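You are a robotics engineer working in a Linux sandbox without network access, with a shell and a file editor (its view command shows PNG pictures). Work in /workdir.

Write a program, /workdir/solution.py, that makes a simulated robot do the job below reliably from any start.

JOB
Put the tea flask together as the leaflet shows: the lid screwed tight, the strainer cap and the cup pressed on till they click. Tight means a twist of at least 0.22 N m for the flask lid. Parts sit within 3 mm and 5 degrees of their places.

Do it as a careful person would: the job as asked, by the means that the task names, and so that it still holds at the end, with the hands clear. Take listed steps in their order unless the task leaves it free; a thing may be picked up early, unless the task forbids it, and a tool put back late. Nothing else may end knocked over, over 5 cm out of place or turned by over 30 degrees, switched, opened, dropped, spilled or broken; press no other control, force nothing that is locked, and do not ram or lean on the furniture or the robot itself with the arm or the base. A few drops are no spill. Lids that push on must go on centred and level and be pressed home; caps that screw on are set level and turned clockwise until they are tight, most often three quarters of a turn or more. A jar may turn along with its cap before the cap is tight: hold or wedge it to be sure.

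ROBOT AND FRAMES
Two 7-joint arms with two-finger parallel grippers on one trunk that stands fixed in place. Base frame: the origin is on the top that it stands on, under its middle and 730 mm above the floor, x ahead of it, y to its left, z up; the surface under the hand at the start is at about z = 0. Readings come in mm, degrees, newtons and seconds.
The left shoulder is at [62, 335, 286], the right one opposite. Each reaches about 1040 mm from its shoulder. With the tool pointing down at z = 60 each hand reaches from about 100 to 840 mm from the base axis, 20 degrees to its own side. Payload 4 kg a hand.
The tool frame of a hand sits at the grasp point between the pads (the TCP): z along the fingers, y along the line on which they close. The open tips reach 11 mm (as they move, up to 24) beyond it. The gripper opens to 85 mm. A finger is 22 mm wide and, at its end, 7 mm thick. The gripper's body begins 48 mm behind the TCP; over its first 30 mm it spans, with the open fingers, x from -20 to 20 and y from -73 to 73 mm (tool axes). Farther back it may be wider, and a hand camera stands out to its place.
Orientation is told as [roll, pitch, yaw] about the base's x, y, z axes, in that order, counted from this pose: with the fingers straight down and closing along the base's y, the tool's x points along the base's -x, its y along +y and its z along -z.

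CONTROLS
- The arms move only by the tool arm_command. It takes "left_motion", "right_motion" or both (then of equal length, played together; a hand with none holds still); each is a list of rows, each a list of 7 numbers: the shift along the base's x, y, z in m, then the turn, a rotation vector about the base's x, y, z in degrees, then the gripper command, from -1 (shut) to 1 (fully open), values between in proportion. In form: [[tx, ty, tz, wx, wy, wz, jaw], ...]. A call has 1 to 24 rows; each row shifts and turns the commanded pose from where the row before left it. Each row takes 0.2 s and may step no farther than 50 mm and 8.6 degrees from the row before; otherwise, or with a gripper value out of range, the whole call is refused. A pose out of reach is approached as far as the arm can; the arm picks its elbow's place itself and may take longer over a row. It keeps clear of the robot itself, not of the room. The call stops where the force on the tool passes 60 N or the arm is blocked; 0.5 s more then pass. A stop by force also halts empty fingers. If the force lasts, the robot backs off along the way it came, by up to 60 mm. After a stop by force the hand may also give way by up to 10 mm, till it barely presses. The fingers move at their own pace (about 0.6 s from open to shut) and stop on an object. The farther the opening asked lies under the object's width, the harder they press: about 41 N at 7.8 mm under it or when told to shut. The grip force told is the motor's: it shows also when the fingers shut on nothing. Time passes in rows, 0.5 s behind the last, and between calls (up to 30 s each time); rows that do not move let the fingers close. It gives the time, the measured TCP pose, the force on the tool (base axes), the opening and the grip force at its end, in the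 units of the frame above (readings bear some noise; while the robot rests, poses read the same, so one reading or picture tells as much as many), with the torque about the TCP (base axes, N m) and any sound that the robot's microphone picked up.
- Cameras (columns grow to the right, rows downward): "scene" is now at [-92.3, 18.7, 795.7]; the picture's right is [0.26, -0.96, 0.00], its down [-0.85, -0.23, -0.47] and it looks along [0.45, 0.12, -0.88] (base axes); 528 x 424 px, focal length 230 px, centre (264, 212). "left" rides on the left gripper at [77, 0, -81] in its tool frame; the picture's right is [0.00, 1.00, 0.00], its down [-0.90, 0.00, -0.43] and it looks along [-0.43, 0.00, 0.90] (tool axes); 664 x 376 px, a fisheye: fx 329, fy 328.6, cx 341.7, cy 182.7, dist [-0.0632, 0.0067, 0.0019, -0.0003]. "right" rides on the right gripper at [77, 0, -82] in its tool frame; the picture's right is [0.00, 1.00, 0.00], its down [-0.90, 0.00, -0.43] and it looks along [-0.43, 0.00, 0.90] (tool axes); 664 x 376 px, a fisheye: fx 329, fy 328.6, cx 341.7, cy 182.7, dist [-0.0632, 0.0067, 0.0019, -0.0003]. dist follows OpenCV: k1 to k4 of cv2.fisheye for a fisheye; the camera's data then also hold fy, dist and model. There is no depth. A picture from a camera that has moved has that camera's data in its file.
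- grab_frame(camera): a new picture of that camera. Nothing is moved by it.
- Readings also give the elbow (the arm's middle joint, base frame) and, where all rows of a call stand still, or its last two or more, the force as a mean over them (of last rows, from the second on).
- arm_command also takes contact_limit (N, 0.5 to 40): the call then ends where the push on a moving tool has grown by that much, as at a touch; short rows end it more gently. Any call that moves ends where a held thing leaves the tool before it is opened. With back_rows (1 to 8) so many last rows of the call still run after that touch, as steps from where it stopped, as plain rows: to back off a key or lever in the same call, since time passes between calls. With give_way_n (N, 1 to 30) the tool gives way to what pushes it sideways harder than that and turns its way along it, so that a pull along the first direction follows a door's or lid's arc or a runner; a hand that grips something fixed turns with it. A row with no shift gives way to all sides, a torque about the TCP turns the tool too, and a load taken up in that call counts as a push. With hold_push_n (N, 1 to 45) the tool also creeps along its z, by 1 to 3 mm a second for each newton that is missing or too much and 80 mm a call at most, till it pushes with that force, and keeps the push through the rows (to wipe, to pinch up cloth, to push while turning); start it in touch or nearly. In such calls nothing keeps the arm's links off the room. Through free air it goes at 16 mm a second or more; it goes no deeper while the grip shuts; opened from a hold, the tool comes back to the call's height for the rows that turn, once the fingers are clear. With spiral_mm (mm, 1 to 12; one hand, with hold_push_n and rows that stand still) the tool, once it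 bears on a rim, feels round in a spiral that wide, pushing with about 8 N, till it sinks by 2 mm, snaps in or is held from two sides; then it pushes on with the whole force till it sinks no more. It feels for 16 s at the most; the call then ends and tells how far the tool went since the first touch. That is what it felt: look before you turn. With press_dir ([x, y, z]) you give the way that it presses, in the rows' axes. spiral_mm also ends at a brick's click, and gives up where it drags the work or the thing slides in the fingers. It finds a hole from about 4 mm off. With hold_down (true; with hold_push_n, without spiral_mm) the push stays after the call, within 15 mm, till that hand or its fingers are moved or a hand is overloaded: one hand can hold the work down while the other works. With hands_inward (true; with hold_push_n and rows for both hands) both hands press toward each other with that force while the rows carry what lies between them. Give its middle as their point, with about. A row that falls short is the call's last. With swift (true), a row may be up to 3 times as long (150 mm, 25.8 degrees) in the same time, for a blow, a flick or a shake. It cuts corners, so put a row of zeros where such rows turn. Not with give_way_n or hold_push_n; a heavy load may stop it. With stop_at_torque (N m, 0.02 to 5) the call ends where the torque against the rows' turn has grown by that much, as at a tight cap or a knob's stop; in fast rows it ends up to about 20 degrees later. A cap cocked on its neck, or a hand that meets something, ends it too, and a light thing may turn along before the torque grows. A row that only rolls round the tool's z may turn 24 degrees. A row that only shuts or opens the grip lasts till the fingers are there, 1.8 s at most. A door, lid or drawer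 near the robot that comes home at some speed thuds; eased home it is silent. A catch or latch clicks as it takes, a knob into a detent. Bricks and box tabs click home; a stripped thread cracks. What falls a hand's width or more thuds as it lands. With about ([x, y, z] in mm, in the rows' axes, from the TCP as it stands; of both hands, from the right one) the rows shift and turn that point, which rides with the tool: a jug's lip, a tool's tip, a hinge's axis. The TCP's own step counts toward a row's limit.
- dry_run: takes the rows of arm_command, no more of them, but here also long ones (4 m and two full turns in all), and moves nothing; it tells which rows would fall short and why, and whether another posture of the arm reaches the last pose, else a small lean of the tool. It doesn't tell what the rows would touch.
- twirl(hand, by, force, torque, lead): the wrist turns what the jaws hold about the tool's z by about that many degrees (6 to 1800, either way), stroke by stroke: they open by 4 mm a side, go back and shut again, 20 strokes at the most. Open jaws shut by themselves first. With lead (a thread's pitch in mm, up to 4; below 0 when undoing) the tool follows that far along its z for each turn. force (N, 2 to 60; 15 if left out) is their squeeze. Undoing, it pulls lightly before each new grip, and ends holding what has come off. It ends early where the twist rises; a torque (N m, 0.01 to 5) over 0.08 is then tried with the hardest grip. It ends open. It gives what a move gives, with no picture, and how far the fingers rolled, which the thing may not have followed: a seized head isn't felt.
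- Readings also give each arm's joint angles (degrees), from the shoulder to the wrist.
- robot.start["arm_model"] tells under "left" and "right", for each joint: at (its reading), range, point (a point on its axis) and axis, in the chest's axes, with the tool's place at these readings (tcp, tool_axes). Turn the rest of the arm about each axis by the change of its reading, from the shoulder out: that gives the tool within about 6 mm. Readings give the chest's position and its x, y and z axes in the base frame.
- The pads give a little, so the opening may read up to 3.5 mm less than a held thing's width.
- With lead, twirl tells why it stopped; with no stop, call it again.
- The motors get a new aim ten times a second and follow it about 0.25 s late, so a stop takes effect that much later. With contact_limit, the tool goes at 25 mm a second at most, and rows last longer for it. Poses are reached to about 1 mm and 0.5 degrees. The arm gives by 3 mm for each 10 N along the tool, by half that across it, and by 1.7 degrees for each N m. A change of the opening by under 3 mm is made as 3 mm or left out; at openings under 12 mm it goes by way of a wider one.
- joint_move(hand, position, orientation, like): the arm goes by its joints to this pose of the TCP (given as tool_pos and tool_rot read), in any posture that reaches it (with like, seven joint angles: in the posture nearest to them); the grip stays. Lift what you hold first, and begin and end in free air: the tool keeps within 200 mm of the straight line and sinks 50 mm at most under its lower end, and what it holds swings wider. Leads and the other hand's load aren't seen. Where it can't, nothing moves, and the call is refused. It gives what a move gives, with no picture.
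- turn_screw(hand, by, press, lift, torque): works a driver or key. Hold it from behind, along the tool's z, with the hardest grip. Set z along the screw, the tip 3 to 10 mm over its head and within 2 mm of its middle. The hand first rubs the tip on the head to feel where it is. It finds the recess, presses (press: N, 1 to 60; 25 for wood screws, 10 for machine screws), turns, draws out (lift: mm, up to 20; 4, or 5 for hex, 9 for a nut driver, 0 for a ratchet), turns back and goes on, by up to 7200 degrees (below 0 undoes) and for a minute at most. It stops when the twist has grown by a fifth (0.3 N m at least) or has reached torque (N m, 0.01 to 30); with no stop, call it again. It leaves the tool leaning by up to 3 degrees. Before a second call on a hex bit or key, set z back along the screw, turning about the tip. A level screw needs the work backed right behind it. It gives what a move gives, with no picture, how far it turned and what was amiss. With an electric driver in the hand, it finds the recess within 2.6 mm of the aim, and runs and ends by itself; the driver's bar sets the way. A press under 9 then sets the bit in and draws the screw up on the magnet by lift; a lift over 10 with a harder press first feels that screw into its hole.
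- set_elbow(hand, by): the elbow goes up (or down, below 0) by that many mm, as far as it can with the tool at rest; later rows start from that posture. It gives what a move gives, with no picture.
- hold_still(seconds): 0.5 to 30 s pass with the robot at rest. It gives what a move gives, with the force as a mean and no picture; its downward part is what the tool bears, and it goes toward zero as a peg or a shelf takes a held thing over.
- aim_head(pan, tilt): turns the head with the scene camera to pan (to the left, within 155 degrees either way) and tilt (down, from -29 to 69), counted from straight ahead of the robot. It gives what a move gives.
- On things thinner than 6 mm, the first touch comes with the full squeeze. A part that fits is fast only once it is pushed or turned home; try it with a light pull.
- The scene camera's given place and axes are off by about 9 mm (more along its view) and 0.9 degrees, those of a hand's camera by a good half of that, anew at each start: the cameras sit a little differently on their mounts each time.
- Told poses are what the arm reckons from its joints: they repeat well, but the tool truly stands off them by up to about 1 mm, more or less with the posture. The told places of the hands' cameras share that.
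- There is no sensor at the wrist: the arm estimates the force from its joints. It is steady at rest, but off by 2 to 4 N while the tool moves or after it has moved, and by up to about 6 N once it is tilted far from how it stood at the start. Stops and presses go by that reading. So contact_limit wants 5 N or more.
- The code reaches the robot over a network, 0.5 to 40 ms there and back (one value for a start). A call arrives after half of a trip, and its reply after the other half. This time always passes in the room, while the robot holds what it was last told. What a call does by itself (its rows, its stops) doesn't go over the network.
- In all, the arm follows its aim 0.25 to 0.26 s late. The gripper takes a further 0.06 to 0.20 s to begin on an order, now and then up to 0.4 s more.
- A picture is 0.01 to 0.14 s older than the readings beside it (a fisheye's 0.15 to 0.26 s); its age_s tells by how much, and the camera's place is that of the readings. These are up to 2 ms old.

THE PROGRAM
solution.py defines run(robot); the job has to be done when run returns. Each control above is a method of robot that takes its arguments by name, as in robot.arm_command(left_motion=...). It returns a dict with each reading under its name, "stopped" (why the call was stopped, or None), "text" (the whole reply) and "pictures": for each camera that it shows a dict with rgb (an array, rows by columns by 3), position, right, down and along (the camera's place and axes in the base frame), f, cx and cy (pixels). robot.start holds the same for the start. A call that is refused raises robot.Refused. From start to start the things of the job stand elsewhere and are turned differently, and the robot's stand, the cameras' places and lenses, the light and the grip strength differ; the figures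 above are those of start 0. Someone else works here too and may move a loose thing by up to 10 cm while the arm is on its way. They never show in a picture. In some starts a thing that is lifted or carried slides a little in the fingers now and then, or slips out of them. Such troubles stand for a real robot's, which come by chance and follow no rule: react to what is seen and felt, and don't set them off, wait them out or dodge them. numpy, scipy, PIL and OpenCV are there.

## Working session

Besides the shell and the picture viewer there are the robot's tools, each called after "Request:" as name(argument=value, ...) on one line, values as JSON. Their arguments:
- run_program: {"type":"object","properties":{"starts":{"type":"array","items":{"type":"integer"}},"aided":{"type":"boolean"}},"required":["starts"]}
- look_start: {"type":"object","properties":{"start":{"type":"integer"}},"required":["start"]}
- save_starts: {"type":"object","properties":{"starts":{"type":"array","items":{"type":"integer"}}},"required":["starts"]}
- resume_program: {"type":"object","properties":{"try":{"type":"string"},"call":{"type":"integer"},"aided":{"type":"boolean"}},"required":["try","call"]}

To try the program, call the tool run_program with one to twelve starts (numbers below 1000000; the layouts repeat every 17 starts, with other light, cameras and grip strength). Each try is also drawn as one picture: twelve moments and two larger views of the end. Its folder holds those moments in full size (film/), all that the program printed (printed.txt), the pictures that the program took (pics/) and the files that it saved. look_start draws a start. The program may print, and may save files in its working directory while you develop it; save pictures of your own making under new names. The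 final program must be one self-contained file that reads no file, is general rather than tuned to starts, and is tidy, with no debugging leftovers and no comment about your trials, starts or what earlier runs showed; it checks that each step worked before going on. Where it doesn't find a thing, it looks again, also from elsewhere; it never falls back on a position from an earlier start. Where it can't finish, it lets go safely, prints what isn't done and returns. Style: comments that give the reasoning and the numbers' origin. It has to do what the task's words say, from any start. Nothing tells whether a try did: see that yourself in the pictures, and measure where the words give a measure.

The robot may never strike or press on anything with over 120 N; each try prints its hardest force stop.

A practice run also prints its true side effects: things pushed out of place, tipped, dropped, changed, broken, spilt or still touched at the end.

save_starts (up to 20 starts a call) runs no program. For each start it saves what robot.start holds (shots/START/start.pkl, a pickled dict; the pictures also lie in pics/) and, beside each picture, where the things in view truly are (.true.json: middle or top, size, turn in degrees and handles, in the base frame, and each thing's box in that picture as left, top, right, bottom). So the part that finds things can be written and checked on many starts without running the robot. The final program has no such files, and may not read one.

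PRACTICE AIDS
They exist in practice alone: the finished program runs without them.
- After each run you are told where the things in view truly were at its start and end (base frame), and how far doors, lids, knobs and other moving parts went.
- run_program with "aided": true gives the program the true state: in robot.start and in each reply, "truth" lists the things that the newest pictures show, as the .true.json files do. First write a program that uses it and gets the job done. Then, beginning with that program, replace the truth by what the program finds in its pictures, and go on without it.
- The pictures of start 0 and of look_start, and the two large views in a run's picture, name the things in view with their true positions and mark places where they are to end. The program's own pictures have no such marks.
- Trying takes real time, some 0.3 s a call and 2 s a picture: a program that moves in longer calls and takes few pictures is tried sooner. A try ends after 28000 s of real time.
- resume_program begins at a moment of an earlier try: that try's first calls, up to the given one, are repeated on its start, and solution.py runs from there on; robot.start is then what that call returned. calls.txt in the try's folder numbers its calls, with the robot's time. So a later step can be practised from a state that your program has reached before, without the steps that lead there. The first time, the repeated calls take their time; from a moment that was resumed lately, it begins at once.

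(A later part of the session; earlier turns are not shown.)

View /tmp/c.png

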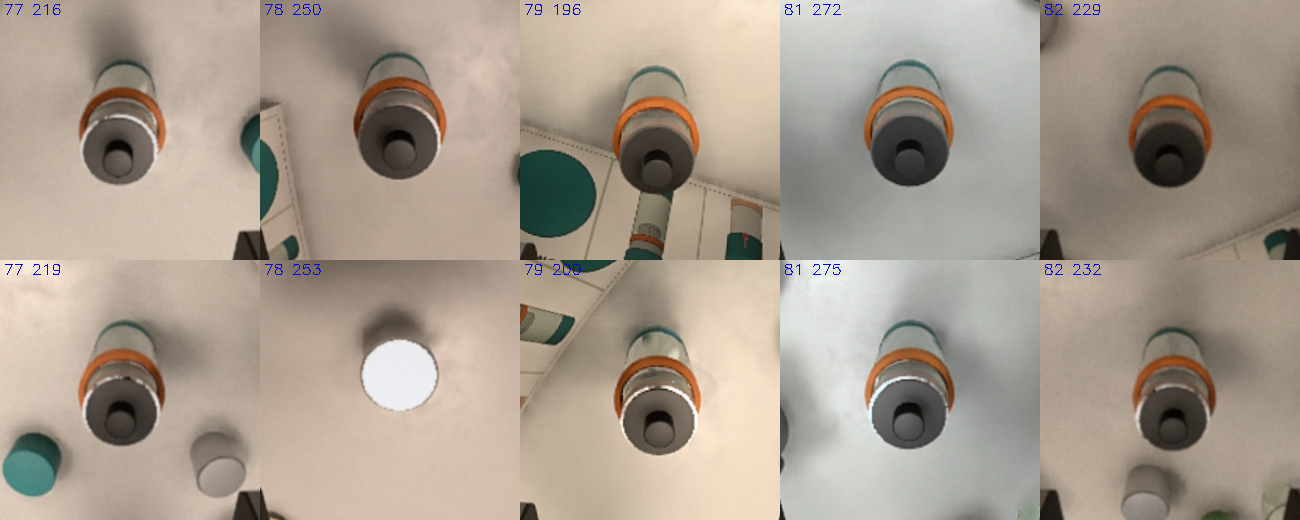

